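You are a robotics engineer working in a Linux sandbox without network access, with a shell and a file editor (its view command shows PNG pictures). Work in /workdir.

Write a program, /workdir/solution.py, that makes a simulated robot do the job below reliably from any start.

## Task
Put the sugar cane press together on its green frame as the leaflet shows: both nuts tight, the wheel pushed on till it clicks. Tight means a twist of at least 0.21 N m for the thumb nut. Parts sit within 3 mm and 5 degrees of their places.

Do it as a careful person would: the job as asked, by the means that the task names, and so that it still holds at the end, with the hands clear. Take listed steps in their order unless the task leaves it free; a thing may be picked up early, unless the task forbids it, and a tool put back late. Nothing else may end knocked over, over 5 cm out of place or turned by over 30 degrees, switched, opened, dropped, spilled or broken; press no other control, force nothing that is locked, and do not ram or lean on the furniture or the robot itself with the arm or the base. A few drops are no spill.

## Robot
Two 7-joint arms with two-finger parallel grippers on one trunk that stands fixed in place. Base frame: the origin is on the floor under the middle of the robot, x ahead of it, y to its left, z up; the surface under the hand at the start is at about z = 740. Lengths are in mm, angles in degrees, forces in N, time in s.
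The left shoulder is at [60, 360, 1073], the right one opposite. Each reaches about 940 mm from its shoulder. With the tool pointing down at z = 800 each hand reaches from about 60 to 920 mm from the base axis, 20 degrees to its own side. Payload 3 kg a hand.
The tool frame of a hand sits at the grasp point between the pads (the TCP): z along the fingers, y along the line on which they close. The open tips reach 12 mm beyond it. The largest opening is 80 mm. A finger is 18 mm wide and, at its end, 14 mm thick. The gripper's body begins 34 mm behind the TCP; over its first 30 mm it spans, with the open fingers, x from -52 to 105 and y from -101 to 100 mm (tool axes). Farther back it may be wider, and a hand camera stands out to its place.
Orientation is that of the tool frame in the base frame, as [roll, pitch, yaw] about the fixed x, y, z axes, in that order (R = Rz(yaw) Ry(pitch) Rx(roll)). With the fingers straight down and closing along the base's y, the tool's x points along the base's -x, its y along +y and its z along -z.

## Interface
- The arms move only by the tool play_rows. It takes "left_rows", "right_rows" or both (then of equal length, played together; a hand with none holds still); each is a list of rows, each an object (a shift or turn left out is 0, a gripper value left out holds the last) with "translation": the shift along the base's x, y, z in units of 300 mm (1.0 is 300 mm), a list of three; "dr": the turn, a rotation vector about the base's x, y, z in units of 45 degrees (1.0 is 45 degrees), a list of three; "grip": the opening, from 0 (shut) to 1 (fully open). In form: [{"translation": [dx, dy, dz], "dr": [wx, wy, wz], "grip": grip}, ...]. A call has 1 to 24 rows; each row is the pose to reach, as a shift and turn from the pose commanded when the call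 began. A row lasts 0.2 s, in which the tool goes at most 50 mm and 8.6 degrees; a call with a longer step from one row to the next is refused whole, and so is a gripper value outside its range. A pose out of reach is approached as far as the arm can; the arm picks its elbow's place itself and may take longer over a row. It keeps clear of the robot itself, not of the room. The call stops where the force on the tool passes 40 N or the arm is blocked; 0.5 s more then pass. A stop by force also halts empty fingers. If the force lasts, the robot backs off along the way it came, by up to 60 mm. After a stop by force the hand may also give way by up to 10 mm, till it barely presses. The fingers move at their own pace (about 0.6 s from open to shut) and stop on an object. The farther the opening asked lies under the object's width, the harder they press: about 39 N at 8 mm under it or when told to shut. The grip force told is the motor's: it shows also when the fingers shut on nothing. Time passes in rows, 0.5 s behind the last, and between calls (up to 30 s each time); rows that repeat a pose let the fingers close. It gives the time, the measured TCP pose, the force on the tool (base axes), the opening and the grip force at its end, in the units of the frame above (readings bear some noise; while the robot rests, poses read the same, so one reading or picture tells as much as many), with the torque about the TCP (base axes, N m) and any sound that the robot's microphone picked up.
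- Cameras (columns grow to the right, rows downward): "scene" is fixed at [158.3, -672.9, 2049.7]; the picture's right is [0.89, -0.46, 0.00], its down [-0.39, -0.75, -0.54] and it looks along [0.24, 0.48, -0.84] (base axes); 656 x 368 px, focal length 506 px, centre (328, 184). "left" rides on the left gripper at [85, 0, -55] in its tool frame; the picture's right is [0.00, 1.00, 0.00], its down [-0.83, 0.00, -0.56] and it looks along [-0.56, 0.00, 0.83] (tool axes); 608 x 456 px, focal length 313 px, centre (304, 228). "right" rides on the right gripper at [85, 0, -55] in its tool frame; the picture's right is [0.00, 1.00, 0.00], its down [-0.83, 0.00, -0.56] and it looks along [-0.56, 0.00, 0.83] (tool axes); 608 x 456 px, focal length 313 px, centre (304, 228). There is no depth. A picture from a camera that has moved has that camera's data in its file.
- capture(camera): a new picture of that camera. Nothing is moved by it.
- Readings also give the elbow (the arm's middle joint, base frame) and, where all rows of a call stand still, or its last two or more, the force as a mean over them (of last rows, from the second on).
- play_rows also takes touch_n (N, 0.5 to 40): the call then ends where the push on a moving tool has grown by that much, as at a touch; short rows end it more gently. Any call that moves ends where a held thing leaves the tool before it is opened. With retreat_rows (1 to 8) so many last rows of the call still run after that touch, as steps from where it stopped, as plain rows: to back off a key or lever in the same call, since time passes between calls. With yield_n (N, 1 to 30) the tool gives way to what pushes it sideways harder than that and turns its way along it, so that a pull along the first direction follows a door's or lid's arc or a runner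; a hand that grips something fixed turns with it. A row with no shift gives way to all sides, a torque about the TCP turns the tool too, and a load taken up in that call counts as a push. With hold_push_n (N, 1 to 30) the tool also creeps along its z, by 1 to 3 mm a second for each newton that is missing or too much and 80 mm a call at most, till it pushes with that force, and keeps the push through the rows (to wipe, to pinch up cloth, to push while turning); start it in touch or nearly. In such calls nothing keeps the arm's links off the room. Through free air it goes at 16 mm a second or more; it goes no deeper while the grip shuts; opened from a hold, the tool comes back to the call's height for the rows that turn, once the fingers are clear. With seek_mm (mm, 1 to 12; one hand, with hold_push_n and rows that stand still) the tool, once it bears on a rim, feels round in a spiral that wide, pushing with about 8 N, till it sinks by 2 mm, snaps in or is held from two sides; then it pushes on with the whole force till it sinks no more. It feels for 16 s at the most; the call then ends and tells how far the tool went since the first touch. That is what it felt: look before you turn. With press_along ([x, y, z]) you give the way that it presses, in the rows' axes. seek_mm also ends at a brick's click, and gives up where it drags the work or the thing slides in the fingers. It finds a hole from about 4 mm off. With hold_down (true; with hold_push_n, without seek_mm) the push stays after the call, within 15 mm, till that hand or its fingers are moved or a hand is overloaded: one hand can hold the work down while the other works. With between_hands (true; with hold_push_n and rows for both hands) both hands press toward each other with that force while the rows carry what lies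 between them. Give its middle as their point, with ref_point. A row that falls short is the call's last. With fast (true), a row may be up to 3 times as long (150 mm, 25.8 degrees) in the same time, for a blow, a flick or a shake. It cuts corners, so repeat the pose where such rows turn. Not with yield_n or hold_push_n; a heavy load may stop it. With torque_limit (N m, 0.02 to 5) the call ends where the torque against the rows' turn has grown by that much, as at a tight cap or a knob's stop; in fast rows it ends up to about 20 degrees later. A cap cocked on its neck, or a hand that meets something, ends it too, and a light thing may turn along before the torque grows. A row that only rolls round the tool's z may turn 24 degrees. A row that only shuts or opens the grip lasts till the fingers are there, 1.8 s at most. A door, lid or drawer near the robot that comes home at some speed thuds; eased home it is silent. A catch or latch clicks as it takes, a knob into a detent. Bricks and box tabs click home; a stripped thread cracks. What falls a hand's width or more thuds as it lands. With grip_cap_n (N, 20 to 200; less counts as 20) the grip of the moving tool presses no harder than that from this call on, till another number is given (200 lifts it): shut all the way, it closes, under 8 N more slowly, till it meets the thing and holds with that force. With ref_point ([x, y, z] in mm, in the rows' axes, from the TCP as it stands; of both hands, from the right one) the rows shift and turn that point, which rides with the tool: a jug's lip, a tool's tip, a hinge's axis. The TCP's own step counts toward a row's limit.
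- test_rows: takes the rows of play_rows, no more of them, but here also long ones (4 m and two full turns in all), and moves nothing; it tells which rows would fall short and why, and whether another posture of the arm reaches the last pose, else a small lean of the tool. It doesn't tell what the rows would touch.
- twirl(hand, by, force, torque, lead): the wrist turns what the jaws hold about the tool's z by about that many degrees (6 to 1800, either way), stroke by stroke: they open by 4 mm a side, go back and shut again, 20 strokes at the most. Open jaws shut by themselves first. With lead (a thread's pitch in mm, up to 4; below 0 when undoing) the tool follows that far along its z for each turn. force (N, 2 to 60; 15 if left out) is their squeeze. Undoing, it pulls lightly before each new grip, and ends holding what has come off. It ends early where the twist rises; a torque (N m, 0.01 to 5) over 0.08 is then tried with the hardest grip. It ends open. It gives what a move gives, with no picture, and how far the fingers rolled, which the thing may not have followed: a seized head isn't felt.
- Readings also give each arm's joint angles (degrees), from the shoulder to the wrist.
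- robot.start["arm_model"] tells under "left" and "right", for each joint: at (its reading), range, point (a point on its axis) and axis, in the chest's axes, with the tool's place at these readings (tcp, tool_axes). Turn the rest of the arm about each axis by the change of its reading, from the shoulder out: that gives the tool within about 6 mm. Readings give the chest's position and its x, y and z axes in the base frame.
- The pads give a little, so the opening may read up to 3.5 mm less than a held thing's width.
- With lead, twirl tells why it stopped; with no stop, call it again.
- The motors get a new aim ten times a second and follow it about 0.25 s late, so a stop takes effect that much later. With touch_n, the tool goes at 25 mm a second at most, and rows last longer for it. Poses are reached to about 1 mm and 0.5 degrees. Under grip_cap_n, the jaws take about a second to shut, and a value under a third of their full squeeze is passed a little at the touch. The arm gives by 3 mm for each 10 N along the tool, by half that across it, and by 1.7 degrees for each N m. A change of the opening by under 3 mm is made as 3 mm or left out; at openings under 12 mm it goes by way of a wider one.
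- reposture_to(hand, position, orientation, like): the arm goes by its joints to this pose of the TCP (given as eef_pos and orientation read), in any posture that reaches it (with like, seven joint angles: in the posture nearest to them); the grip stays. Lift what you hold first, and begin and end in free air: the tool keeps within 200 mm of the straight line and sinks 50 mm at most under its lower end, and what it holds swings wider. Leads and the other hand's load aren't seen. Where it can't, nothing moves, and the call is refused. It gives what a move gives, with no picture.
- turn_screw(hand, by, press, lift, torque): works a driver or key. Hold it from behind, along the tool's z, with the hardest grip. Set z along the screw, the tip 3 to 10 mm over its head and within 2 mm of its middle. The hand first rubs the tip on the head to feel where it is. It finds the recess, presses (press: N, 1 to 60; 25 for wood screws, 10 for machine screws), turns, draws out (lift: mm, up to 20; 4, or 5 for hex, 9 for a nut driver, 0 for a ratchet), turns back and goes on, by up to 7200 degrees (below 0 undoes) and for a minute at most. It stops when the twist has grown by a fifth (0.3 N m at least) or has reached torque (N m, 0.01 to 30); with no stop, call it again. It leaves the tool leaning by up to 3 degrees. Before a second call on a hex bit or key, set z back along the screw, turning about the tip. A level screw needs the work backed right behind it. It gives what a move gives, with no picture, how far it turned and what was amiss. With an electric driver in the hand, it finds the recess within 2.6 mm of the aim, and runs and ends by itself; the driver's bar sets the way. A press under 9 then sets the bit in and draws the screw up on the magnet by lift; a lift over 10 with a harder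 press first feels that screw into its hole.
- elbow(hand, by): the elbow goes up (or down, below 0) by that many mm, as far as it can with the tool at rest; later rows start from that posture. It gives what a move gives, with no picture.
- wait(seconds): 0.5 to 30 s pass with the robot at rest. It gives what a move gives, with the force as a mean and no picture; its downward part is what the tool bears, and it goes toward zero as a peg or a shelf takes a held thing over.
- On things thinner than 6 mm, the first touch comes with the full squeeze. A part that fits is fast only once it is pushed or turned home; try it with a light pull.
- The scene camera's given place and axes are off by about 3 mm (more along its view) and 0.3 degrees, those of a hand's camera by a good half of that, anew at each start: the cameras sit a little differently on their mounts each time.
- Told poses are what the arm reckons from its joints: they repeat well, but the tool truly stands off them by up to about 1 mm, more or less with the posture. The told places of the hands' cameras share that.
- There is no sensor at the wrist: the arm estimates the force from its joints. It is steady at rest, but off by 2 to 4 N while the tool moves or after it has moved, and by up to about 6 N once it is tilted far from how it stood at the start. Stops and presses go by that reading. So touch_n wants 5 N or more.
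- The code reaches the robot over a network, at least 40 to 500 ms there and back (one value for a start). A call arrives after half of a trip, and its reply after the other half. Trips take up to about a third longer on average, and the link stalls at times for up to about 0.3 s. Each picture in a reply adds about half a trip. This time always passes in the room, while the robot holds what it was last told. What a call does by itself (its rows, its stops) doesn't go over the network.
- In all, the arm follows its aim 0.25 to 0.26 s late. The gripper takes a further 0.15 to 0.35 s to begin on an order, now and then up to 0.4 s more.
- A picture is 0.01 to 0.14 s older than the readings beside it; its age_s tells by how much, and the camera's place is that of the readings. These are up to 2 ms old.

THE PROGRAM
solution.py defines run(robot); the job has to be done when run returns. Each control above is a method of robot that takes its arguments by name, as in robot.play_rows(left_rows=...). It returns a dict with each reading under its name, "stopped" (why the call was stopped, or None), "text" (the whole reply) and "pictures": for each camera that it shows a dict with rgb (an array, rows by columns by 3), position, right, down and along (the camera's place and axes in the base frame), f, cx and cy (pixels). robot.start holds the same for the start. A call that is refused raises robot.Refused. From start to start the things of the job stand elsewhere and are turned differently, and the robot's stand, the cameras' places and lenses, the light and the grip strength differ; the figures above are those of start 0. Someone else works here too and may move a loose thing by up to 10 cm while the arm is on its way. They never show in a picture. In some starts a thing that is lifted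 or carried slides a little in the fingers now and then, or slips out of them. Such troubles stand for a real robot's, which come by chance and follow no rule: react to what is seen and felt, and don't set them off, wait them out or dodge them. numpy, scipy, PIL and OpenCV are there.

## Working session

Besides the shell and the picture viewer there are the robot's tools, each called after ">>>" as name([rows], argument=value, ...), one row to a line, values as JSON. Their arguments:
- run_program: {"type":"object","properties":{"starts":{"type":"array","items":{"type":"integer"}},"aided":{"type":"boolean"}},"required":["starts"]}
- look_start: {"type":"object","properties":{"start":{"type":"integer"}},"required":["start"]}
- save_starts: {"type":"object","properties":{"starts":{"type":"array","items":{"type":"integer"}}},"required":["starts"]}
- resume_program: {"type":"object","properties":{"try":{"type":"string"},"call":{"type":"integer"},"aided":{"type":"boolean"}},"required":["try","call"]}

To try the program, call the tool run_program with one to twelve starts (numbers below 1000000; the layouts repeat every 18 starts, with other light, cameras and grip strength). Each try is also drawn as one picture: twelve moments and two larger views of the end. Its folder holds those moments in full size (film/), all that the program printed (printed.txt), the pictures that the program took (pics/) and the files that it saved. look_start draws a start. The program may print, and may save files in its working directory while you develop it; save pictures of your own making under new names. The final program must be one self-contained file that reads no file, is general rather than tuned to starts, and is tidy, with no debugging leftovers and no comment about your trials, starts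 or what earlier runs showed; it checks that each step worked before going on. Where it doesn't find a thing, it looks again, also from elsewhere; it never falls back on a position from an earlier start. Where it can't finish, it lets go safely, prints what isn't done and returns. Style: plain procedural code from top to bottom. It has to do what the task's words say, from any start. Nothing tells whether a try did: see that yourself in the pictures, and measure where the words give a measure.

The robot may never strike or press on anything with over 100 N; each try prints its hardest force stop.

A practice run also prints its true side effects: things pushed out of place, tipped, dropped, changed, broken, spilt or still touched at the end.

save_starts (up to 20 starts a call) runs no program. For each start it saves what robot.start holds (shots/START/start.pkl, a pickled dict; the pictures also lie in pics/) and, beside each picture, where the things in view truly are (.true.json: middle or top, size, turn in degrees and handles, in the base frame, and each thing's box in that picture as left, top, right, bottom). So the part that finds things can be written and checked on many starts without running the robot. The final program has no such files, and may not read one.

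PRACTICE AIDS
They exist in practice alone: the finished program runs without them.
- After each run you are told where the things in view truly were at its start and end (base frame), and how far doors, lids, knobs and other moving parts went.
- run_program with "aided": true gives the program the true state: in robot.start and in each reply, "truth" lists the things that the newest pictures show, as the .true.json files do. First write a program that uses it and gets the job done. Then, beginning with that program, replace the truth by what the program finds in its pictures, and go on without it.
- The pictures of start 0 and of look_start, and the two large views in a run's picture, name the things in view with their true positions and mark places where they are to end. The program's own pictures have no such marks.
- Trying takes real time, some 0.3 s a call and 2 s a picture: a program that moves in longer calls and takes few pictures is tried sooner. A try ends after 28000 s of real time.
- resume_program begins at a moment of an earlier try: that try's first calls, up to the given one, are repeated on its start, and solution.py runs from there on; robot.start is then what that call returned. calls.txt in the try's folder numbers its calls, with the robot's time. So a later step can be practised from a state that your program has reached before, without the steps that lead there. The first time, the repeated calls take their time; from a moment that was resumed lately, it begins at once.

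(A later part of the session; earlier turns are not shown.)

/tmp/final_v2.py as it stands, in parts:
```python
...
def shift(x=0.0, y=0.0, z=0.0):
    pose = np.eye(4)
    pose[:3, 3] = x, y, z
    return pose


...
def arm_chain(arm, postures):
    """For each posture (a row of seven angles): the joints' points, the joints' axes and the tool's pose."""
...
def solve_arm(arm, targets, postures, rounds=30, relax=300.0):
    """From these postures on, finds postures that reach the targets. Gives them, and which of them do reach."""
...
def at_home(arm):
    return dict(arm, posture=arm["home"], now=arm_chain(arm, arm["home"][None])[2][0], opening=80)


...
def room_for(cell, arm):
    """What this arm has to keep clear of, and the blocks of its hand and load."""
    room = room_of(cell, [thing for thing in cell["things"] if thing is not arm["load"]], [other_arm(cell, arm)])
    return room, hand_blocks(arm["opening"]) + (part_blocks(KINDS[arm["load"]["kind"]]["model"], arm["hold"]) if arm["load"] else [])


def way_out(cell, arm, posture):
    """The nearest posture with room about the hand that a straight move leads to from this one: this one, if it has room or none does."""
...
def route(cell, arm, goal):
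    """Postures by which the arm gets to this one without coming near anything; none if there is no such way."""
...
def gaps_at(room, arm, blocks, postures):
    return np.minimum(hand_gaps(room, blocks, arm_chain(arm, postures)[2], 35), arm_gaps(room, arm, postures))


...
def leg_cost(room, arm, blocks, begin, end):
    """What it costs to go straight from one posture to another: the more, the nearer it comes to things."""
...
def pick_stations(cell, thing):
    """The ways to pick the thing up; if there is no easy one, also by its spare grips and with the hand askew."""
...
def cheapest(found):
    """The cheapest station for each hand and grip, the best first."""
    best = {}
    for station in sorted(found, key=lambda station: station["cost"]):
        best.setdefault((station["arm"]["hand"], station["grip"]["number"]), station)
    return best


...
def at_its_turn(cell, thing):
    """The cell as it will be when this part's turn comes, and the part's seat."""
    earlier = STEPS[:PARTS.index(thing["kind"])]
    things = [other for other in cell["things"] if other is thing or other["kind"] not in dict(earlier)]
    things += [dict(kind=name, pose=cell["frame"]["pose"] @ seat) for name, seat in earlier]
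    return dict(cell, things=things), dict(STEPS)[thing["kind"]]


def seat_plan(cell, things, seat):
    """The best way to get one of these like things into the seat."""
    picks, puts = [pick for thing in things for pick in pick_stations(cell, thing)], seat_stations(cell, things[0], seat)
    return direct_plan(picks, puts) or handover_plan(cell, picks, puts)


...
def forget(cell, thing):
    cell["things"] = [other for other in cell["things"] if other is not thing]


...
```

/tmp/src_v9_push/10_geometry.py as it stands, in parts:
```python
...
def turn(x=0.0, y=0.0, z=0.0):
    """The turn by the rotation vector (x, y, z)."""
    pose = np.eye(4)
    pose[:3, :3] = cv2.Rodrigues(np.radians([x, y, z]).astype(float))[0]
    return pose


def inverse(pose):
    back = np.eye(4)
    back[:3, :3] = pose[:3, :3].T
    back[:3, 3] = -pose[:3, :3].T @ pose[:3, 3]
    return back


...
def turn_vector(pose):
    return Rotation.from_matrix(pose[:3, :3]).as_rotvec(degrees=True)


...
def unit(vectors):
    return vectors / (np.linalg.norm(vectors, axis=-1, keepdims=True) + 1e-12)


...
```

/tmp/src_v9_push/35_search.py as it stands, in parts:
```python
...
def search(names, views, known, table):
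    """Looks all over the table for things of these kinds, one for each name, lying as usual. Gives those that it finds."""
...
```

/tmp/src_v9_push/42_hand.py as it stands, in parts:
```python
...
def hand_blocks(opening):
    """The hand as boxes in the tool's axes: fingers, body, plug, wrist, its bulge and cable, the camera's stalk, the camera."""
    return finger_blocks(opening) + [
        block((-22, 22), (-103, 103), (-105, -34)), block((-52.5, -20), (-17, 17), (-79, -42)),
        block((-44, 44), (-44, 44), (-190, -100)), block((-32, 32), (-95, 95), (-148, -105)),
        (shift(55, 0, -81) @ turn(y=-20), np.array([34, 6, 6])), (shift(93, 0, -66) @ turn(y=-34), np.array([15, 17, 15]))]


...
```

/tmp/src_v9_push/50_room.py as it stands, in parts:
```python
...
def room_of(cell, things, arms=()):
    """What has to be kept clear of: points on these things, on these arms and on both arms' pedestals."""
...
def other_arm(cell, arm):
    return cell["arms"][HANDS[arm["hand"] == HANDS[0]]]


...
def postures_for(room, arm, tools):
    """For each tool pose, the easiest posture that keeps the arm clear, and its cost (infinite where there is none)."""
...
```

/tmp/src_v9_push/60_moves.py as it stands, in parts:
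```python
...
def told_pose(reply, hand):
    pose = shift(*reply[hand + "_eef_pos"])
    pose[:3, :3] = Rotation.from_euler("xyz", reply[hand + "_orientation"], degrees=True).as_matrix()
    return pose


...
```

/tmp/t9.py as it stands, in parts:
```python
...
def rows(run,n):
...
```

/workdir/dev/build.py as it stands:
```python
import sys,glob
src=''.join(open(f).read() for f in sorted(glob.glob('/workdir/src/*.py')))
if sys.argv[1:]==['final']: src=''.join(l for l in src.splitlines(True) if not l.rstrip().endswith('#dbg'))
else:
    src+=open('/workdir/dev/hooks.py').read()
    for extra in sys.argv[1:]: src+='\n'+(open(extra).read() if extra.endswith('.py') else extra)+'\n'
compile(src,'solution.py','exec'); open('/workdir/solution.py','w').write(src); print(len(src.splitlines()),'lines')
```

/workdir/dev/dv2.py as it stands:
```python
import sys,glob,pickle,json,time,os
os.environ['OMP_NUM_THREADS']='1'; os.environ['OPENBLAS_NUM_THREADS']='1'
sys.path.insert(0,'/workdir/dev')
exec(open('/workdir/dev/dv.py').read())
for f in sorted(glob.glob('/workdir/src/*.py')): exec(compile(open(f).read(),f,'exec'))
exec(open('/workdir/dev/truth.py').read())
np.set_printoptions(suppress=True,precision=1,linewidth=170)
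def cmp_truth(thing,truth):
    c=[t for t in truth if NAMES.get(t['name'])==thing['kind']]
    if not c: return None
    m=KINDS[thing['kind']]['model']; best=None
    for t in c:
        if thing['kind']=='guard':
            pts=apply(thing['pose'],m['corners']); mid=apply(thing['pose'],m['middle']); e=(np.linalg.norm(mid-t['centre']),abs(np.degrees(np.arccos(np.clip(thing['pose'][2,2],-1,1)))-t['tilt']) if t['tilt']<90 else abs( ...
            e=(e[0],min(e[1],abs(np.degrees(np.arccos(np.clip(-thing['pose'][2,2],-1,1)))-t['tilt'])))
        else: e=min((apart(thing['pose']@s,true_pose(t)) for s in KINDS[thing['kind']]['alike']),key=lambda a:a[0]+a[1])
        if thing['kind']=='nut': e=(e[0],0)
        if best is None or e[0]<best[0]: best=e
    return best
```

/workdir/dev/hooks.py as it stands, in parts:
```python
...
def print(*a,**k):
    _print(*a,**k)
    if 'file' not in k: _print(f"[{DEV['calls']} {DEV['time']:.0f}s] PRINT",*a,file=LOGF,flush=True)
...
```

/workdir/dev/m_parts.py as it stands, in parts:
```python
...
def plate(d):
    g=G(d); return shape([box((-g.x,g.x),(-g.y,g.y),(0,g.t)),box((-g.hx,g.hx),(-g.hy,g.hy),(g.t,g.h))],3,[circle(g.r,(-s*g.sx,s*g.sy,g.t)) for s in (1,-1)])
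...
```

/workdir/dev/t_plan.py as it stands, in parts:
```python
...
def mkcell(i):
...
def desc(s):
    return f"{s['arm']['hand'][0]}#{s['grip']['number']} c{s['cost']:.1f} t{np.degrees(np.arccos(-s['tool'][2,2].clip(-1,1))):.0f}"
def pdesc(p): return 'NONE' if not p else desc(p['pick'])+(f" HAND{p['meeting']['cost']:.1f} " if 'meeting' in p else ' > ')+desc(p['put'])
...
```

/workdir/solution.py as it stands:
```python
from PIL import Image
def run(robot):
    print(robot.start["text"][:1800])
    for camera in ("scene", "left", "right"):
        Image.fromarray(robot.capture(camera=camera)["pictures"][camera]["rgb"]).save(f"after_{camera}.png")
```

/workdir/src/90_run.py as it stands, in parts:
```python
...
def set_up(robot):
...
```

```bash
cd /workdir && cp /tmp/final_v2.py solution.py && cat > /tmp/t167.py <<'EOF'
exec(open('/workdir/dev/t_plan.py').read().split("if __name__")[0])
np.set_printoptions(linewidth=220,suppress=True,precision=1)
cell=mkcell(5); plate=[t for t in cell['things'] if t['kind']=='top plate'][0]
cell,seat=at_its_turn(cell,plate)
for o in cell['things']: o.setdefault('seated',True); o.setdefault('fallen',False)
print(cell['frame']['pose'][:3,3],plate['pose'][:3,3])
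p=seat_plan(cell,[plate],seat); print(pdesc(p))
picks=[s for s in cheapest(pick_stations(cell,plate)).values() if s['arm']['hand']=='left']
arm=cell['arms']['left']; print('home',arm['home'])
stop=np.array([52.8,40.8,7.3,85.4,-28.3,66.1,-52.8]); print('FK stop',arm_chain(arm,stop[None])[2][0,:3,3])
forget(cell,plate)
for s in picks:
    T=arm_chain(arm,s['lifted'][None])[2][0]; print(desc(s),s['lifted'],T[:3,3],T[:3,2].round(2)*10)
    if abs(T[1,2]+.26)>.05: continue
    for dz in (0,-20):
        q=solve_arm(arm,(shift(z=dz)@T)[None],s['lifted'][None],12,0)[0][0]
        arm.update(posture=q,now=shift(z=dz)@T,opening=0.0,load=None)
        room,blocks=room_for(cell,arm)
        w=way_out(cell,arm,q); print(' way_out',w is not q,'cost',leg_cost(room,arm,blocks,q,arm['home']),'route',[x.round() for x in route(cell,arm,arm['home'])])
        line=np.linspace(q,arm['home'],3+int(np.abs(arm['home']-q).max()/2)); print(' gaps',gaps_at(room,arm,blocks,line).round()); 
        k=np.linalg.norm(line-stop,axis=1).argmin(); print(' nearest on line',k,line[k],arm_chain(arm,line[k][None])[2][0,:3,3],'gap at stop',gaps_at(room,arm,blocks,stop[None]))
    arm.update(at_home(arm))
EOF
python /tmp/t167.py
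```

```text
[ 513.6 -111.6  739.8] [ 313.2 -413.7  740.1]
l#1 c5.5 t15 > l#1 c3.5 t15
home [ -0.7 -37.2 -11.4 118.8  -6.9  97.8 -10.8]
FK stop [ 466.3 -189.4  889.2]
l#1 c5.5 t15 [ 61.6  65.2  15.   61.6  -9.7  41.4 -23.4] [ 313.3 -412.8  799. ] [-0.3 -2.5 -9.7]
 way_out False cost 3.7 route [array([ -1., -37., -11., 119.,  -7.,  98., -11.])]
 gaps [33. 35. 35. 35. 35. 35. 35. 35. 35. 35. 35. 35. 35. 35. 35. 35. 35. 35. 35. 35. 35. 35. 35. 35. 35. 35. 35. 35. 35. 35. 35. 35. 35. 35. 35. 35. 35. 35. 35. 35. 35. 35. 35. 35. 35. 35. 35. 35. 35. 35. 35. 35. 35. 35.]
 nearest on line 14 [ 45.1  38.1   8.1  76.7  -9.   56.3 -20.1] [ 544.9 -229.2  996.9] gap at stop [-0.5]
 way_out False cost 4.5537331291163055 route [array([ -1., -37., -11., 119.,  -7.,  98., -11.])]
 gaps [25. 35. 35. 35. 35. 35. 35. 35. 35. 35. 35. 33. 35. 35. 35. 35. 35. 35. 35. 35. 35. 35. 35. 35. 35. 35. 35. 35. 35. 35. 35. 35. 35. 35. 35. 35. 35. 35. 35. 35. 35. 35. 35. 35. 35. 35. 35. 35. 35. 35. 35. 35. 35. 35.
 35.]
 nearest on line 15 [ 44.5  38.6   7.5  76.3  -9.   56.4 -20.1] [ 556.7 -220.5  994.2] gap at stop [-0.5]
l#6 c5.5 t15 [ 61.6  65.2  15.   61.6  -9.7  41.4 -23.4] [ 313.3 -412.8  799. ] [-0.3 -2.5 -9.7]
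 way_out False cost 3.7 route [array([ -1., -37., -11., 119.,  -7.,  98., -11.])]
 gaps [33. 35. 35. 35. 35. 35. 35. 35. 35. 35. 35. 35. 35. 35. 35. 35. 35. 35. 35. 35. 35. 35. 35. 35. 35. 35. 35. 35. 35. 35. 35. 35. 35. 35. 35. 35. 35. 35. 35. 35. 35. 35. 35. 35. 35. 35. 35. 35. 35. 35. 35. 35. 35. 35.]
 nearest on line 14 [ 45.1  38.1   8.1  76.7  -9.   56.3 -20.1] [ 544.9 -229.2  996.9] gap at stop [-0.5]
 way_out False cost 4.553733129116115 route [array([ -1., -37., -11., 119.,  -7.,  98., -11.])]
 gaps [25. 35. 35. 35. 35. 35. 35. 35. 35. 35. 35. 33. 35. 35. 35. 35. 35. 35. 35. 35. 35. 35. 35. 35. 35. 35. 35. 35. 35. 35. 35. 35. 35. 35. 35. 35. 35. 35. 35. 35. 35. 35. 35. 35. 35. 35. 35. 35. 35. 35. 35. 35. 35. 35.
 35.]
 nearest on line 15 [ 44.5  38.6   7.5  76.3  -9.   56.4 -20.1] [ 556.7 -220.5  994.2] gap at stop [-0.5]
l#3 c6.9 t15 [  51.1   69.9   33.4   60.3  -32.9   44.9 -194. ] [ 313.3 -412.8  799. ] [-0.3 -2.5 -9.7]
 way_out False cost 6.466134413869281 route [array([ -1., -37., -11., 119.,  -7.,  98., -11.])]
 gaps [35. 35. 35. 35. 35. 35. 35. 35. 35. 35. 35. 35. 35. 35. 35. 35. 35. 35. 33. 35. 35. 35. 35. 35. 35. 35. 35. 35. 35. 35. 35. 35. 35. 35. 35. 35. 35. 35. 35. 35. 35. 35. 35. 35. 35. 35. 35. 35. 35. 35. 35. 35. 35. 35.
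 35. 35. 35. 35. 35. 35. 35. 35. 35. 35. 35. 35. 35. 35. 35. 35. 35. 35. 35. 35. 35. 35. 35. 35. 35. 35. 35. 35. 35. 35. 35. 35. 35. 35. 35. 35. 35. 35. 35. 35.]
 nearest on line 54 [ 21.    7.7   7.4  94.3 -17.8  75.6 -87.6] [ 627.9  117.7 1181.3] gap at stop [-0.5]
 way_out False cost 7.745796455416849 route [array([  47.,   66.,   41.,   63.,  -38.,   50., -191.]), array([ -1., -37., -11., 119.,  -7.,  98., -11.])]
 gaps [25. 32. 35. 35. 35. 35. 35. 35. 35. 35. 35. 35. 35. 35. 35. 35. 35. 35. 34. 29. 34. 35. 35. 35. 35. 29. 33. 35. 35. 35. 35. 35. 35. 35. 35. 35. 35. 35. 35. 35. 35. 35. 35. 35. 35. 35. 35. 35. 35. 35. 35. 35. 35. 35.
 35. 35. 35. 35. 35. 35. 35. 35. 35. 35. 35. 35. 35. 35. 35. 35. 35. 35. 35. 35. 35. 35. 35. 35. 35. 35. 35. 35. 35. 35. 35. 35. 35. 35. 35. 35. 35. 35. 35. 35.]
 nearest on line 54 [ 21.3   8.7   7.1  93.6 -17.9  75.3 -87.8] [ 632.8  114.9 1177.3] gap at stop [-0.5]
l#8 c6.9 t15 [  51.1   69.9   33.4   60.3  -32.9   44.9 -194. ] [ 313.3 -412.8  799. ] [-0.3 -2.5 -9.7]
 way_out False cost 6.466134413869357 route [array([ -1., -37., -11., 119.,  -7.,  98., -11.])]
 gaps [35. 35. 35. 35. 35. 35. 35. 35. 35. 35. 35. 35. 35. 35. 35. 35. 35. 35. 33. 35. 35. 35. 35. 35. 35. 35. 35. 35. 35. 35. 35. 35. 35. 35. 35. 35. 35. 35. 35. 35. 35. 35. 35. 35. 35. 35. 35. 35. 35. 35. 35. 35. 35. 35.
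 35. 35. 35. 35. 35. 35. 35. 35. 35. 35. 35. 35. 35. 35. 35. 35. 35. 35. 35. 35. 35. 35. 35. 35. 35. 35. 35. 35. 35. 35. 35. 35. 35. 35. 35. 35. 35. 35. 35. 35.]
 nearest on line 54 [ 21.    7.7   7.4  94.3 -17.8  75.6 -87.6] [ 627.9  117.7 1181.3] gap at stop [-0.5]
 way_out False cost 7.745796455416887 route [array([  47.,   66.,   41.,   63.,  -38.,   50., -191.]), array([ -1., -37., -11., 119.,  -7.,  98., -11.])]
 gaps [25. 32. 35. 35. 35. 35. 35. 35. 35. 35. 35. 35. 35. 35. 35. 35. 35. 35. 34. 29. 34. 35. 35. 35. 35. 29. 33. 35. 35. 35. 35. 35. 35. 35. 35. 35. 35. 35. 35. 35. 35. 35. 35. 35. 35. 35. 35. 35. 35. 35. 35. 35. 35. 35.
 35. 35. 35. 35. 35. 35. 35. 35. 35. 35. 35. 35. 35. 35. 35. 35. 35. 35. 35. 35. 35. 35. 35. 35. 35. 35. 35. 35. 35. 35. 35. 35. 35. 35. 35. 35. 35. 35. 35. 35.]
 nearest on line 54 [ 21.3   8.7   7.1  93.6 -17.9  75.3 -87.8] [ 632.8  114.9 1177.3] gap at stop [-0.5]
```

View /workdir/runs/038_start167/after_left.png

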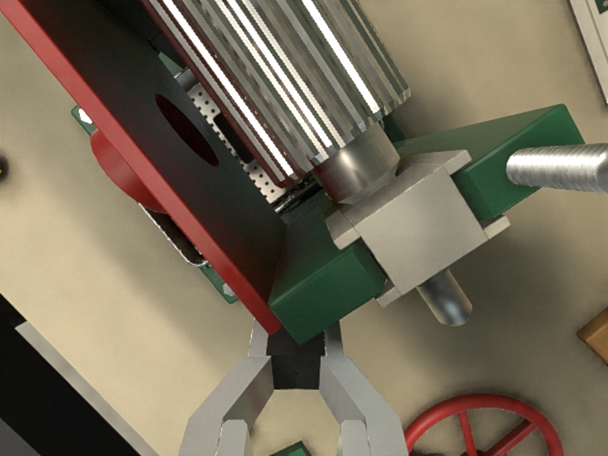

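```bash
cd /workdir && sed -n 1,45p dev/hooks.py; ls runs/*/log.txt | wc -l; grep -m5 -n "repo" runs/034_start147/log.txt | cut -c1-300; grep -h -i "refus" runs/*/log.txt runs/*/printed.txt | cut -c1-330 | sed 's/[0-9.-]\+/N/g' | sort | uniq -c | sort -rn | head; cat >> /tmp/t167.py <<'EOF'
print('----')
q0=np.array([61.6,65.2,15.,61.6,-9.7,41.4,-23.4]); T0=arm_chain(arm,q0[None])[2][0]; q0=solve_arm(arm,(shift(z=-20)@T0)[None],q0[None],12,0)[0][0]
A=arm_chain(arm,q0[None])[2][0,:3,3]; B=arm_chain(arm,arm['home'][None])[2][0,:3,3]
def off(P): 
    t=((P-A)@unit(B-A)).clip(0,np.linalg.norm(B-A)); return np.linalg.norm(P-A-t[:,None]*unit(B-A),axis=1)
print('direct line: off straight',off(arm_chain(arm,np.linspace(q0,arm['home'],20))[2][:,:3,3]).round())
for k in (1,1.5,2,2.5,3,3.5,4,4.5):
    q=q0+k*(stop-q0); T=arm_chain(arm,q[None])[2]; print(k,q,T[0,:3,3],turn_vector(T[0]@inverse(DOWN)),off(T[:,:3,3]))
EOF
python /tmp/t167.py | sed -n '/----/,$p'; cat runs/037_start167/pics/407_left.json
```

```text
# ---- dev hooks
import pickle, time, traceback, os, re
np.set_printoptions(suppress=True,precision=1,linewidth=200)
DEV=dict(truth={},n=0,calls=0,t0=time.process_time(),time=0)
NAMES={'juice pan':'pan','strainer':'strainer','plain roller':'plain roller','drive roller':'drive roller','bronze bearing':'bronze bearing','nylon bearing':'nylon bearing','finger guard':'guard','top plate':'top plate','thumb nut':'nut','hand wheel':'wheel','roller rest':'rest','guard stand':'stand','leaflet':'leaflet'}
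LOGF=open('log.txt','w')
def LOG(*a): print(f"[{DEV['calls']} {DEV['time']:.0f}s]",*[round(float(x),2) if isinstance(x,(float,np.floating)) else x for x in a],file=LOGF,flush=True)
def LOGCALL(cell,arm,control,arguments,r):
    DEV['time']=r['time_s']; h=arm['hand']
    snd=[l for l in r['text'].split('\n') if 'sound' in l.lower() or 'heard' in l.lower()]
    extra={k:v for k,v in arguments.items() if not k.endswith('_rows') and k not in('position','orientation','like','hand')}
    if r['stopped'] or snd or control not in('play_rows','reposture_to') or 'hold_push_n' in extra:
        LOG(' !',control,h,extra,r['stopped'],snd,'F',r[h+'_force'],'w',r[h+'_gripper_width'], r.get('fingers rolled',''),r[h+'_eef_pos'] if control=='twirl' or 'hold_push_n' in extra else '')
    elif VERBOSE: LOG('  ',control,h,extra,r[h+'_eef_pos'],'F',r[h+'_force'],'w',r[h+'_gripper_width'],np.round(r[h+'_joint angles']))
def LOGLOOK(cell,arm,view): view['id']=DEV['calls']
def truth_of(thing,pose):
    mid=apply(pose,KINDS[thing['kind']]['model']['middle'])
    c=[t for t in DEV.get('now',[]) if NAMES.get(t['name'])==thing['kind']]
    if not c: return ''
    t=min(c,key=lambda t:np.linalg.norm(mid-t['centre'])); return f"true{np.array(t['centre'])-mid} tilt{t['tilt']}"
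def draw(view,items,name):
    im=cv2.resize((255*(view['rgb']/255.)**.7).astype(np.uint8),None,fx=1.5,fy=1.5,interpolation=cv2.INTER_CUBIC)
    for (m,T,others),col in zip(items,[(255,0,255),(0,255,255)]):
        for u,v in (project(view,apply(T,visible_edges(m,T,view,others)[0]))+.5)*1.5-.5: cv2.circle(im,(int(round(u)),int(round(v))),1,col,-1)
    cv2.imwrite(name,im[::-1,::-1,::-1],[cv2.IMWRITE_JPEG_QUALITY,85])
def LOGFIT(cell,tag,thing,pose,share,view,arm=None):
    if tag=='found': return LOG(tag,thing['kind'],pose[:3,3],share)
    if arm: d=inverse(view['tool'])@pose@inverse(arm['hold']); d=np.r_[d[:3,3],turn_vector(d)]
    else: d=np.r_[pose[:3,3]-thing['pose'][:3,3],turn_vector(pose@inverse(thing['pose']))]
    LOG(' ',tag,thing['kind'],d,share,truth_of(thing,pose))
    view.setdefault('items',[]).insert(0,(KINDS[thing['kind']]['model'],pose,[] if arm else neighbours(cell,thing)))
    draw(view,view['items'],f"v{view['id']:03d}.jpg")
    if arm: pickle.dump(dict(view={k:view[k] for k in('tool','pose','f','centre','rgb')},opening=arm['opening'],kind=thing['kind'],hold=arm['hold'],pose=pose,things=[dict(t) for t in cell['things']]),open(f"h{view['id']:03d}.pkl",'wb')) if SAVE else None
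def LOGFRAME(cell,pose,share,view,spot):
    d=pose@inverse(cell['frame']['pose']); LOG('   frame',apply(d,spot)-spot,turn_vector(d).round(2),share)
    view.setdefault('items',[]).append((KINDS['frame']['model'],pose,neighbours(cell,cell['frame']))); draw(view,view['items'],f"v{view['id']:03d}.jpg")
def desc(s): return f"{s['arm']['hand'][0]} push{-1-s['grip']['number']} c{s['cost']:.1f} z{s['tool'][:3,2]}" if s['grip']['number']<0 else f"{s['arm']['hand'][0]}#{s['grip']['number']} c{s['cost']:.1f} o{s['opening']-s['grip']['width']:.0f} b{s['back']} t{np.degrees(np.arccos(-s['tool'][2,2].clip(-1,1))):.0f}"
def LOGPLAN(cell,p): LOG('PLAN',p['pick']['thing']['kind'],desc(p['pick']),'HAND' if 'meeting' in p else 'ASIDE' if 'aside' in p else '>',desc(p['put']),f"cpu{time.process_time()-DEV['t0']:.0f}")
def CHECKPOINT(cell,loc):
    pickle.dump(dict(cell={k:v for k,v in cell.items() if k!='robot'},loc={k:v for k,v in loc.items() if k!='cell'}),open(f"c{DEV['calls']:03d}.pkl",'wb'))
def EXTRA(cell,arm): pass
def LOGOFFER(spot,offers): pass
def LOGLOST(cell,arm,thing):
61
127:[205 454s]  ! reposture_to left {} stopped (left hand): the held thing left the tool; the commanded pose is now the measured one ['heard: thud'] F [-0.2, 0.0, -0.3] w 0.0  
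329:[564 1248s]  ! reposture_to right {} stopped (right hand): the held thing left the tool; the commanded pose is now the measured one [] F [0.1, -0.1, -0.4] w 0.0  
368:[630 1386s]  ! reposture_to left {} stopped (left hand): the held thing left the tool; the commanded pose is now the measured one [] F [-0.6, 0.2, 0.1] w 0.0  
     14 [N Ns]  ! refused reposture_to it found no way there; nothing moved
      5 Setback: the robot refused a move: it found no way there; nothing movedN
      2 [N Ns] PRINT Setback: the robot refused a move: it found no way there; nothing movedN
      2 [N Ns]  ! refused reposture_to it found no way there; nothing moved {'hand': 'right', 'position': [N, N, N], 'orientation': [N, N, N], 'like': [N, N, N, N, N, N, N]} at {'left': [N, N, N, N, N, N, N], 'right': [N, N, N, N, N, N, N
      2 [N Ns]  ! refused reposture_to it found no way there; nothing moved {'hand': 'left', 'position': [N, N, N], 'orientation': [N, N, N], 'like': [N, N, N, N, N, N, N]} at {'left': [N, N, N, N, N, N, N], 'right': [N, N, N, N, N, N, N]}
      1 [N Ns]  ! refused reposture_to it found no way there; nothing moved {'hand': 'right', 'position': [N, N, N], 'orientation': [N, N, N], 'like': [N, N, N, N, N, N, N]} at {'left': [N, N, N, N, N, N, N], 'right': [N, N, N, N, N, N, N]}
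      1 [N Ns]  ! refused reposture_to it found no way there; nothing moved {'hand': 'right', 'position': [N, N, N], 'orientation': [N, N, N], 'like': [N, N, N, N, N, N, N]} at {'left': [N, N, N, N, N, N, N], 'right': [N, N, N, N, N, N, 
      1 [N Ns]  ! refused reposture_to it found no way there; nothing moved {'hand': 'right', 'position': [N, N, N], 'orientation': [N, N, N], 'like': [N, N, N, N, N, N, N]} at {'left': [N, N, N, N, N, N, N], 'right': [N, N, N, N, N, N,
----
direct line: off straight [  0.  56. 108. 156. 198. 233. 261. 282. 295. 300. 297. 286. 268. 243. 212. 176. 135.  92.  46.   0.]
1 [ 52.8  40.8   7.3  85.4 -28.3  66.1 -52.8] [ 466.3 -189.4  889.2] [  25.    12.6 -124. ] [137.8]
1.5 [ 48.2  27.3   3.6  98.1 -37.5  78.9 -67.4] [517.9 -37.3 964. ] [  37.2   34.7 -127.9] [179.7]
2 [ 43.7  13.9  -0.2 110.9 -46.8  91.7 -82. ] [ 530.3  123.6 1044.6] [  40.3   60.3 -125.8] [183.]
2.5 [ 39.1   0.4  -3.9 123.6 -56.  104.5 -96.6] [ 498.9  275.5 1120.4] [  33.2   85.2 -119.3] [146.4]
3 [  34.6  -13.    -7.6  136.3  -65.3  117.3 -111.2] [ 430.1  402.7 1181.8] [  16.9  105.5 -110.3] [88.9]
3.5 [  30.   -26.5  -11.4  149.   -74.5  130.1 -125.8] [ 337.6  494.8 1222.2] [  -5.3  118.6 -100.4] [89.6]
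4 [  25.5  -40.   -15.1  161.8  -83.7  142.9 -140.4] [ 236.8  548.  1239.4] [-29.7 123.8 -90.7] [173.9]
4.5 [  20.9  -53.4  -18.8  174.5  -93.   155.7 -155. ] [ 140.6  563.8 1234.8] [-53.  121.6 -82. ] [265.3]
{"position": [326.5, -305.3, 825.1], "right": [0.9945, -0.1048, -0.0008], "down": [-0.0682, -0.653, 0.7543], "along": [-0.0796, -0.7501, -0.6565], "f": 313.2, "cx": 304.0, "cy": 228.0, "age_s": 0.045}
```

```bash
cd /workdir; sed -n 45,90p dev/hooks.py; grep -H "refused reposture" runs/*/log.txt | cut -c1-60 | tr '\n' ';'; cat > /tmp/tref.py <<'EOF'
exec(open('/workdir/dev/t_plan.py').read().split("if __name__")[0])
import re
np.set_printoptions(linewidth=220,suppress=True,precision=1)
cell=mkcell(5)
for f in sorted(glob.glob('/workdir/runs/*/log.txt')):
    for l in open(f):
        m=re.search(r"refused reposture_to.*?(\{'hand.*?\}) at (\{.*\})",l)
        if not m: continue
        a,at=eval(m[1]),eval(m[2]); arm=cell['arms'][a['hand']]; o=other_arm(cell,arm)
        line=np.linspace(at[a['hand']],a['like'],30); P=arm_chain(arm,line)[2][:,:3,3]; A,B=P[0],P[-1]
        t=((P-A)@unit(B-A)).clip(0,np.linalg.norm(B-A)); off=np.linalg.norm(P-A-t[:,None]*unit(B-A),axis=1).max()
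        q=np.array(at[o['hand']]); room=room_of(cell,[],[dict(o,posture=q,now=arm_chain(o,q[None])[2][0])])
        print(f[14:-8],l[:14],a['hand'],'dq',np.abs(line[-1]-line[0]).max().round(),'bow',off.round(),'sink',(min(A[2],B[2])-P[:,2].min()).round(),'A',A.round(),'B',B.round(),'selfgap',gaps_at(room,arm,hand_blocks(50),line).min().round(),'lim',np.minimum(line[-1]-arm['low'],arm['high']-line[-1]).min().round())
EOF
echo; python /tmp/tref.py
```

```text
def LOGLOST(cell,arm,thing):
    p=(arm['now']@arm['hold'])[:3,3]; LOG('LOST',thing['kind'],'from pick',p-thing['came_from'][:3,3],'in frame',apply(inverse(cell['frame']['pose']),p))
def LOGRUMMAGE(cell,name,views):
    DEV['t1']=time.process_time()
    pickle.dump(dict(name=name,views=[{k:v[k] for k in('tool','pose','f','centre','rgb','blind','id')} for v in views],known=[{k:t[k] for k in('kind','pose','seated','fallen')} for t in cell['things']],table=cell['table'],lost_at=cell['lost']['pose'][:3,3],truth=DEV.get('all',[]),
      arms={h:{k:v for k,v in a.items() if k!='load'} for h,a in cell['arms'].items()}),open(f"r{DEV['calls']:03d}.pkl",'wb'))
def LOGFOUND(cell,name,views):
    t=cell['things'][-1]; dt=f"{time.process_time()-DEV['t1']:.0f}s"
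    if missing(cell,[name]) and t['kind']!=name: return LOG('RUMMAGE',name,'NONE',dt)
    L=inverse(cell['frame']['pose'])@t['pose']; DEV['now']=DEV.get('all',[])
    LOG('RUMMAGE',name,L[:3,3],'up',L[2,:3],t['merit'],truth_of(t,t['pose']),dt)
    for v in views[:4]: draw(v,[(KINDS[name]['model'],t['pose'],neighbours(cell,t))],f"v{v['id']:03d}.jpg")
class Stop(BaseException): pass
def STOP(cell): raise Stop()
class Spy:
    def __init__(s,robot): s.r=robot; s.start=robot.start; s.Refused=robot.Refused
    def __getattr__(s,name):
        def call(**kw):
            try: r=getattr(s.r,name)(**kw)
            except s.Refused as e:
                LOG(' ! refused',name,str(e)[:60],{k:np.round(v).tolist() if k!='hand' else v for k,v in kw.items() if 'rows' not in k},'at',{h:np.round(DEV['r'][h+'_joint angles']).tolist() for h in HANDS}); raise
            if name!='capture': DEV['r']=r
            DEV['calls']+=1
            if name=='capture' and 'truth' in r:
                DEV['now']=r['truth']; names={t['name'] for t in r['truth']}; DEV['all']=r['truth']+[t for t in DEV.get('all',[]) if t['name'] not in names]
            return r
        return call
_print=print
def print(*a,**k):
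    _print(*a,**k)
    if 'file' not in k: _print(f"[{DEV['calls']} {DEV['time']:.0f}s] PRINT",*a,file=LOGF,flush=True)
VERBOSE=False; SAVE=True
_run=run
def run(robot):
    try: _run(Spy(robot))
    except Stop: pass
    except Exception: traceback.print_exc(file=__import__('sys').stdout)
    LOG('END cpu',time.process_time()-DEV['t0'])

def LOGTRACE(e):
    if not isinstance(e,Setback): LOG('PRINT BUG',traceback.format_exc())
runs/015_start1/log.txt:[315 609s]  ! refused reposture_to i;runs/016_start1/log.txt:[237 468s]  ! refused reposture_to i;runs/018_start0/log.txt:[23 64s]  ! refused reposture_to it ;runs/018_start0/log.txt:[23 64s]  ! refused reposture_to it ;runs/018_start0/log.txt:[25 69s]  ! refused reposture_to it ;runs/019_start40/log.txt:[258 511s]  ! refused reposture_to ;runs/020_start38/log.txt:[73 156s]  ! refused reposture_to i;runs/020_start38/log.txt:[74 159s]  ! refused reposture_to i;runs/020_start38/log.txt:[75 162s]  ! refused reposture_to i;runs/020_start38/log.txt:[94 201s]  ! refused reposture_to i;runs/020_start38/log.txt:[96 208s]  ! refused reposture_to i;runs/020_start38/log.txt:[97 210s]  ! refused reposture_to i;runs/020_start38/log.txt:[98 212s]  ! refused reposture_to i;runs/020_start38/log.txt:[99 215s]  ! refused reposture_to i;runs/021_start50/log.txt:[37 104s]  ! refused reposture_to i;runs/026_start87/log.txt:[293 694s]  ! refused reposture_to ;runs/026_start87/log.txt:[293 694s]  ! refused reposture_to ;runs/028_start113/log.txt:[558 1214s]  ! refused reposture_t;runs/028_start113/log.txt:[558 1214s]  ! refused reposture_t;runs/034_start149/log.txt:[449 1008s]  ! refused reposture_t;runs/034_start149/log.txt:[449 1008s]  ! refused reposture_t;
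021_start50 [37 104s]  ! r right dq 89.0 bow 211.0 sink 0.0 A [ 382. -376. 1298.] B [292. 356. 880.] selfgap 35.0 lim 49.0
026_start87 [293 694s]  !  left dq 205.0 bow 157.0 sink 104.0 A [ 663. -194. 1059.] B [ 439.  -12. 1101.] selfgap 35.0 lim 29.0
026_start87 [293 694s]  !  left dq 103.0 bow 66.0 sink 0.0 A [ 663. -194. 1059.] B [421. -94. 956.] selfgap 35.0 lim 60.0
028_start113 [558 1214s]  ! right dq 125.0 bow 217.0 sink 0.0 A [ 314. -410.  798.] B [ 519. -112. 1142.] selfgap 35.0 lim 58.0
028_start113 [558 1214s]  ! right dq 63.0 bow 50.0 sink 0.0 A [ 314. -410.  798.] B [ 609. -356.  943.] selfgap 35.0 lim 38.0
034_start149 [449 1008s]  ! right dq 126.0 bow 277.0 sink 0.0 A [ 314. -406.  800.] B [ 515. -111. 1273.] selfgap 35.0 lim 77.0
034_start149 [449 1008s]  ! right dq 63.0 bow 69.0 sink 0.0 A [ 314. -406.  800.] B [ 659. -382. 1008.] selfgap 35.0 lim 47.0
```

```bash
cd /workdir && cat >> /tmp/tref.py <<'EOF'
        L=np.linspace(at[a['hand']],a['like'],7); pts,ax,T=arm_chain(arm,L)
        print('    q',L[0],L[-1],'other',q); print('    tilt',np.degrees(np.arccos(-T[:,2,2])).round(),'tcp',T[:,:3,3].round().tolist()); print('    elbow',pts[:,3].round().tolist())
EOF
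python /tmp/tref.py; grep -B3 -A3 "refused" runs/026_start87/log.txt | cut -c1-150; grep -n -E "^(29[0-9]|30[0-2]) " runs/026_start87/calls.txt | tr '\n' ' '; echo; grep -n -E "^(55[6-9]|56[0-6]) " runs/028_start113/calls.txt | tr '\n' ' '
```

```text
021_start50 [37 104s]  ! r right dq 89.0 bow 211.0 sink 0.0 A [ 382. -376. 1298.] B [292. 356. 880.] selfgap 35.0 lim 49.0
    q [  4. -39.  -4. 121.  -3.  98.   0.] [ 61.  50.  16.  73. -15.  58.  49.] other [ -9. -37.  -6. 119.  -4.  97. -14.]
    tilt [0. 5. 7. 8. 7. 4. 1.] tcp [[382.0, -376.0, 1298.0], [469.0, -286.0, 1279.0], [527.0, -161.0, 1236.0], [542.0, -15.0, 1171.0], [505.0, 133.0, 1087.0], [418.0, 262.0, 988.0], [292.0, 356.0, 880.0]]
    elbow [[-74.0, -375.0, 1370.0], [7.0, -374.0, 1395.0], [86.0, -345.0, 1398.0], [150.0, -293.0, 1380.0], [189.0, -226.0, 1341.0], [200.0, -155.0, 1285.0], [182.0, -93.0, 1215.0]]
026_start87 [293 694s]  !  left dq 205.0 bow 157.0 sink 104.0 A [ 663. -194. 1059.] B [ 439.  -12. 1101.] selfgap 35.0 lim 29.0
    q [ 15.  42.  28.  83.  94.  43. 108.] [  48.   -8.   13.  145. -111.   69.  -38.] other [ -1. -39.  -2. 121.  -1.  98.  -2.]
    tilt [84. 59. 30.  6. 34. 63. 90.] tcp [[663.0, -194.0, 1059.0], [544.0, -208.0, 1020.0], [461.0, -163.0, 976.0], [428.0, -88.0, 955.0], [437.0, -22.0, 976.0], [453.0, 5.0, 1032.0], [439.0, -12.0, 1101.0]]
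    elbow [[306.0, 254.0, 1259.0], [269.0, 244.0, 1295.0], [229.0, 242.0, 1326.0], [186.0, 248.0, 1353.0], [144.0, 264.0, 1374.0], [105.0, 289.0, 1389.0], [70.0, 321.0, 1397.0]]
026_start87 [293 694s]  !  left dq 103.0 bow 66.0 sink 0.0 A [ 663. -194. 1059.] B [421. -94. 956.] selfgap 35.0 lim 60.0
    q [ 15.  42.  28.  83.  94.  43. 108.] [ 32.  17.  21. 114.  -9.  56.  35.] other [ -1. -39.  -2. 121.  -1.  98.  -2.]
    tilt [84. 72. 59. 45. 30. 15.  6.] tcp [[663.0, -194.0, 1059.0], [600.0, -210.0, 1042.0], [541.0, -210.0, 1020.0], [492.0, -195.0, 997.0], [455.0, -168.0, 976.0], [432.0, -132.0, 961.0], [421.0, -94.0, 956.0]]
    elbow [[306.0, 254.0, 1259.0], [288.0, 247.0, 1277.0], [269.0, 243.0, 1295.0], [249.0, 240.0, 1311.0], [228.0, 240.0, 1326.0], [206.0, 242.0, 1340.0], [185.0, 247.0, 1353.0]]
028_start113 [558 1214s]  ! right dq 125.0 bow 217.0 sink 0.0 A [ 314. -410.  798.] B [ 519. -112. 1142.] selfgap 35.0 lim 58.0
    q [  30.   21.  -54.  156. -124.  -20. -160.] [ 20.  -7.   8. 116.   1.  71. -62.] other [  0. -37. -12. 119.  -7.  98. -10.]
    tilt [ 0. 19. 31. 35. 30. 17.  0.] tcp [[314.0, -410.0, 798.0], [450.0, -403.0, 816.0], [553.0, -386.0, 872.0], [610.0, -354.0, 943.0], [621.0, -300.0, 1012.0], [591.0, -218.0, 1075.0], [519.0, -112.0, 1142.0]]
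    elbow [[230.0, -339.0, 1351.0], [216.0, -341.0, 1359.0], [198.0, -342.0, 1369.0], [177.0, -341.0, 1377.0], [153.0, -340.0, 1385.0], [126.0, -338.0, 1392.0], [96.0, -335.0, 1397.0]]
028_start113 [558 1214s]  ! right dq 63.0 bow 50.0 sink 0.0 A [ 314. -410.  798.] B [ 609. -356.  943.] selfgap 35.0 lim 38.0
    q [  30.   21.  -54.  156. -124.  -20. -160.] [  25.    7.  -23.  136.  -61.   26. -111.] other [  0. -37. -12. 119.  -7.  98. -10.]
    tilt [ 0. 10. 19. 26. 31. 34. 35.] tcp [[314.0, -410.0, 798.0], [385.0, -408.0, 801.0], [450.0, -404.0, 816.0], [507.0, -397.0, 841.0], [553.0, -387.0, 872.0], [587.0, -374.0, 907.0], [609.0, -356.0, 943.0]]
    elbow [[230.0, -339.0, 1351.0], [223.0, -340.0, 1355.0], [216.0, -341.0, 1359.0], [207.0, -341.0, 1364.0], [198.0, -342.0, 1369.0], [188.0, -342.0, 1373.0], [177.0, -341.0, 1377.0]]
034_start149 [449 1008s]  ! right dq 126.0 bow 277.0 sink 0.0 A [ 314. -406.  800.] B [ 515. -111. 1273.] selfgap 35.0 lim 77.0
    q [  28.   20.  -52.  156. -125.  -20. -160.] [ 20.  -7.   8.  97.   1.  89. -62.] other [  1. -37. -12. 119.  -7.  98. -10.]
    tilt [ 1. 23. 39. 43. 36. 20.  1.] tcp [[314.0, -406.0, 800.0], [481.0, -416.0, 831.0], [604.0, -409.0, 916.0], [663.0, -380.0, 1017.0], [664.0, -320.0, 1108.0], [615.0, -226.0, 1188.0], [515.0, -111.0, 1273.0]]
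    elbow [[228.0, -344.0, 1353.0], [213.0, -345.0, 1361.0], [195.0, -344.0, 1370.0], [175.0, -343.0, 1378.0], [151.0, -341.0, 1386.0], [125.0, -338.0, 1392.0], [96.0, -335.0, 1397.0]]
034_start149 [449 1008s]  ! right dq 63.0 bow 69.0 sink 0.0 A [ 314. -406.  800.] B [ 659. -382. 1008.] selfgap 35.0 lim 47.0
    q [  28.   20.  -52.  156. -125.  -20. -160.] [  24.    7.  -22.  127.  -62.   35. -111.] other [  1. -37. -12. 119.  -7.  98. -10.]
    tilt [ 1. 12. 23. 32. 39. 42. 43.] tcp [[314.0, -406.0, 800.0], [399.0, -414.0, 806.0], [479.0, -417.0, 829.0], [547.0, -416.0, 866.0], [600.0, -410.0, 911.0], [637.0, -399.0, 960.0], [659.0, -382.0, 1008.0]]
    elbow [[228.0, -344.0, 1353.0], [221.0, -345.0, 1357.0], [214.0, -345.0, 1361.0], [205.0, -344.0, 1365.0], [197.0, -344.0, 1369.0], [187.0, -343.0, 1373.0], [177.0, -342.0, 1377.0]]
[282 660s]   hold guard [-0.6  0.2  1.2 -0.  -0.8  1. ] 0.6 true[-0.5 -0.1  1.7] tilt56
[284 667s]   hold guard [ 0.  0. -0. -0.  0. -0.] 0.59 true[-0.6  0.   1.7] tilt56
[291 682s]   hold guard [ 0.1  0.1  0.2  0.1  0.7 -0.4] 0.51 true[-0.9  0.4  0.1] tilt56
[293 694s]  ! refused reposture_to it found no way there; nothing moved {'hand': 'left', 'position': [439.0, -11.0, 1102.0], 'orientation': [90.0, -90
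[293 694s]  ! refused reposture_to it found no way there; nothing moved {'hand': 'left', 'position': [426.0, -89.0, 957.0], 'orientation': [176.0, -4.
[298 708s]   hold guard [-0.3  0.   0.3 -0.   0.2 -0.2] 0.7 true[-0.1  0.3  1.2] tilt1
[298 708s]    frame [0. 0. 0.] [0. 0. 0.] 0.0
[300 711s]   hold guard [-0. -0.  0.  0.  0.  0.] 0.73 true[-0.2  0.   0.8] tilt0
290:290 682.4 s play_rows 291:291 682.9 s capture 292:292 688.1 s reposture_to 293:293 694.5 s reposture_to 294:294 698.3 s reposture_to 295:295 701.0 s reposture_to 296:296 705.5 s reposture_to 297:297 707.5 s reposture_to 298:298 708.1 s capture 299:299 711.4 s play_rows 300:300 712.0 s capture 301:301 715.9 s play_rows 302:302 716.4 s capture 
556:556 1212.8 s play_rows 557:557 1214.5 s play_rows 558:558 1214.6 s capture 559:559 1223.5 s reposture_to 560:560 1225.5 s reposture_to 561:561 1228.3 s reposture_to 562:562 1229.8 s reposture_to 563:563 1230.0 s capture 564:564 1232.5 s play_rows 565:565 1232.6 s capture 566:566 1235.2 s play_rows 
```

```bash
cd /workdir && cat > dev/x_swing.py <<'EOF'
# experiment: durations of joint moves in free air against their size, bow, sinking and nearness to the other arm
def run(robot):
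    cell=set_up(robot); rng=np.random.default_rng(int(abs(robot.start['left_eef_pos'][0])*10)); rows=[]
    cell['table']=dict(z=1000.,low=(200,-640),high=(900,600))
    for n in range(170):
        arm=cell['arms'][HANDS[(n//6)%2]]; room,blocks=room_for(cell,arm); q0=arm['posture']
        for _ in range(60):
            tools=np.array([shift(rng.uniform(280,720),rng.uniform(-450,450),rng.uniform(1060,1330))@turn(*rng.normal(size=2)*25,0)@turn(z=rng.uniform(0,360))@DOWN for _ in range(8)])
            qs,costs=postures_for(room,arm,tools)
            if costs.min()==np.inf: continue
            q1=q0+(qs[np.flatnonzero(costs<np.inf)[0]]-q0)*rng.choice([.15,.3,.5,1,1])
            line=np.linspace(q0,q1,40); g=gaps_at(room,arm,blocks,line)
            if g.min()>6: break
        else: continue
        T=arm_chain(arm,line)[2]; P=T[:,:3,3]; A,B=P[0],P[-1]
        t=((P-A)@unit(B-A)).clip(0,np.linalg.norm(B-A)); bow=np.linalg.norm(P-A-t[:,None]*unit(B-A),axis=1).max()
        selfgap=gaps_at(dict(room,table=dict(room['table'],z=0)),arm,blocks,line).min()
        t0=robot.play_rows(**{arm['hand']+'_rows':[{}]})['time_s']
        try:
            r=robot.reposture_to(hand=arm['hand'],position=list(B),orientation=list(Rotation.from_matrix(T[-1][:3,:3]).as_euler('xyz',degrees=True)),like=list(q1))
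            h=arm['hand']; arm.update(posture=np.array(r[h+'_joint angles']),now=told_pose(r,h)); out=dict(dt=r['time_s']-t0,end=arm['posture'],stopped=r['stopped'],text=r['text'])
        except robot.Refused as e: out=dict(dt=0,end=q0,stopped=str(e),text='')
        rows.append(dict(hand=arm['hand'],q0=q0,q1=q1,bow=bow,sink=min(A[2],B[2])-P[:,2].min(),selfgap=selfgap,T=T,other=other_arm(cell,arm)['posture'],**out))
    pickle.dump(rows,open('swings.pkl','wb')); print(len(rows),'swings')
EOF
python dev/build.py dev/x_swing.py
```

```text
2122 lines
```

>>> run_program(starts=[1,5], aided=true)

```text
start 1: the program ran to its end; ended at 553 s after 340 calls; force stops 0; side effects: none; picture: runs/039_start1/film.png
truly, at the start (base frame, mm): juice pan middle [392.0, 219.0, 755.0], turned -15.0 degrees; strainer middle [379.0, 431.0, 758.0], turned 124.0 degrees; plain roller middle [553.0, 274.0, 776.0], turned -91.0 degrees; drive roller middle [631.0, 260.0, 776.0], turned -91.0 degrees; bronze bearing middle [662.0, 45.0, 764.0], turned 91.0 degrees; nylon bearing middle [571.0, -146.0, 755.0], turned 155.0 degrees; bronze bearing middle [317.0, -72.0, 764.0], turned -11.0 degrees; nylon bearing middle [331.0, -146.0, 755.0], turned 97.0 degrees; finger guard middle [677.0, -186.0, 753.0], turned 89.0 degrees; top plate middle [311.0, -362.0, 754.0], turned -97.0 degrees; thumb nut middle [609.0, 96.0, 748.0], turned 175.0 degrees; thumb nut middle [313.0, -17.0, 748.0], turned 77.0 degrees; hand wheel middle [468.0, -347.0, 772.0], turned -60.0 degrees; leaflet middle [817.0, -56.0, 873.0], turned -90.0 degrees; roller rest middle [592.0, 257.0, 759.0], turned -91.0 degrees; guard stand middle [605.0, -287.0, 754.0], turned -92.0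 degrees
truly, at the end (base frame, mm): juice pan middle [392.0, 219.0, 755.0], turned -15.0 degrees; strainer middle [379.0, 431.0, 758.0], turned 124.0 degrees; plain roller middle [553.0, 274.0, 776.0], turned -91.0 degrees; drive roller middle [631.0, 260.0, 776.0], turned -91.0 degrees; bronze bearing middle [662.0, 45.0, 764.0], turned 91.0 degrees; nylon bearing middle [571.0, -146.0, 755.0], turned 155.0 degrees; bronze bearing middle [317.0, -72.0, 764.0], turned -11.0 degrees; nylon bearing middle [331.0, -146.0, 755.0], turned 97.0 degrees; finger guard middle [677.0, -186.0, 753.0], turned 89.0 degrees; top plate middle [311.0, -362.0, 754.0], turned -97.0 degrees; thumb nut middle [609.0, 96.0, 748.0], turned 175.0 degrees; thumb nut middle [313.0, -17.0, 748.0], turned 77.0 degrees; hand wheel middle [468.0, -347.0, 772.0], turned -60.0 degrees; leaflet middle [817.0, -56.0, 873.0], turned -90.0 degrees; roller rest middle [592.0, 257.0, 759.0], turned -91.0 degrees; guard stand middle [605.0, -287.0, 754.0], turned -92.0 degrees
170 swings

start 5: the program ran to its end; ended at 538 s after 340 calls; force stops 0; side effects: none; picture: runs/039_start5/film.png
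truly, at the start (base frame, mm): juice pan middle [420.0, 91.0, 755.0], turned 80.0 degrees; strainer middle [393.0, 272.0, 758.0], turned -120.0 degrees; plain roller middle [551.0, 170.0, 776.0], turned -85.0 degrees; drive roller middle [630.0, 164.0, 776.0], turned -85.0 degrees; bronze bearing middle [633.0, -302.0, 764.0], turned -149.0 degrees; nylon bearing middle [329.0, -67.0, 755.0], turned -133.0 degrees; bronze bearing middle [547.0, -282.0, 764.0], turned 90.0 degrees; nylon bearing middle [349.0, -174.0, 755.0], turned 92.0 degrees; finger guard middle [789.0, -504.0, 753.0], turned 73.0 degrees; top plate middle [315.0, -411.0, 754.0], turned -96.0 degrees; thumb nut middle [312.0, -9.0, 748.0], turned -50.0 degrees; thumb nut middle [318.0, -293.0, 748.0], turned 3.0 degrees; hand wheel middle [473.0, -451.0, 772.0], turned -48.0 degrees; leaflet middle [813.0, -44.0, 873.0], turned -96.0 degrees; roller rest middle [591.0, 158.0, 759.0], turned -85.0 degrees
truly, at the end (base frame, mm): juice pan middle [420.0, 91.0, 755.0], turned 80.0 degrees; strainer middle [393.0, 272.0, 758.0], turned -120.0 degrees; plain roller middle [551.0, 170.0, 776.0], turned -85.0 degrees; drive roller middle [630.0, 164.0, 776.0], turned -85.0 degrees; bronze bearing middle [633.0, -302.0, 764.0], turned -149.0 degrees; nylon bearing middle [329.0, -67.0, 755.0], turned -133.0 degrees; bronze bearing middle [547.0, -282.0, 764.0], turned 90.0 degrees; nylon bearing middle [349.0, -174.0, 755.0], turned 92.0 degrees; finger guard middle [789.0, -504.0, 753.0], turned 73.0 degrees; top plate middle [315.0, -411.0, 754.0], turned -96.0 degrees; thumb nut middle [312.0, -9.0, 748.0], turned -50.0 degrees; thumb nut middle [318.0, -293.0, 748.0], turned 3.0 degrees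; hand wheel middle [473.0, -451.0, 772.0], turned -48.0 degrees; leaflet middle [813.0, -44.0, 873.0], turned -96.0 degrees
170 swings
```

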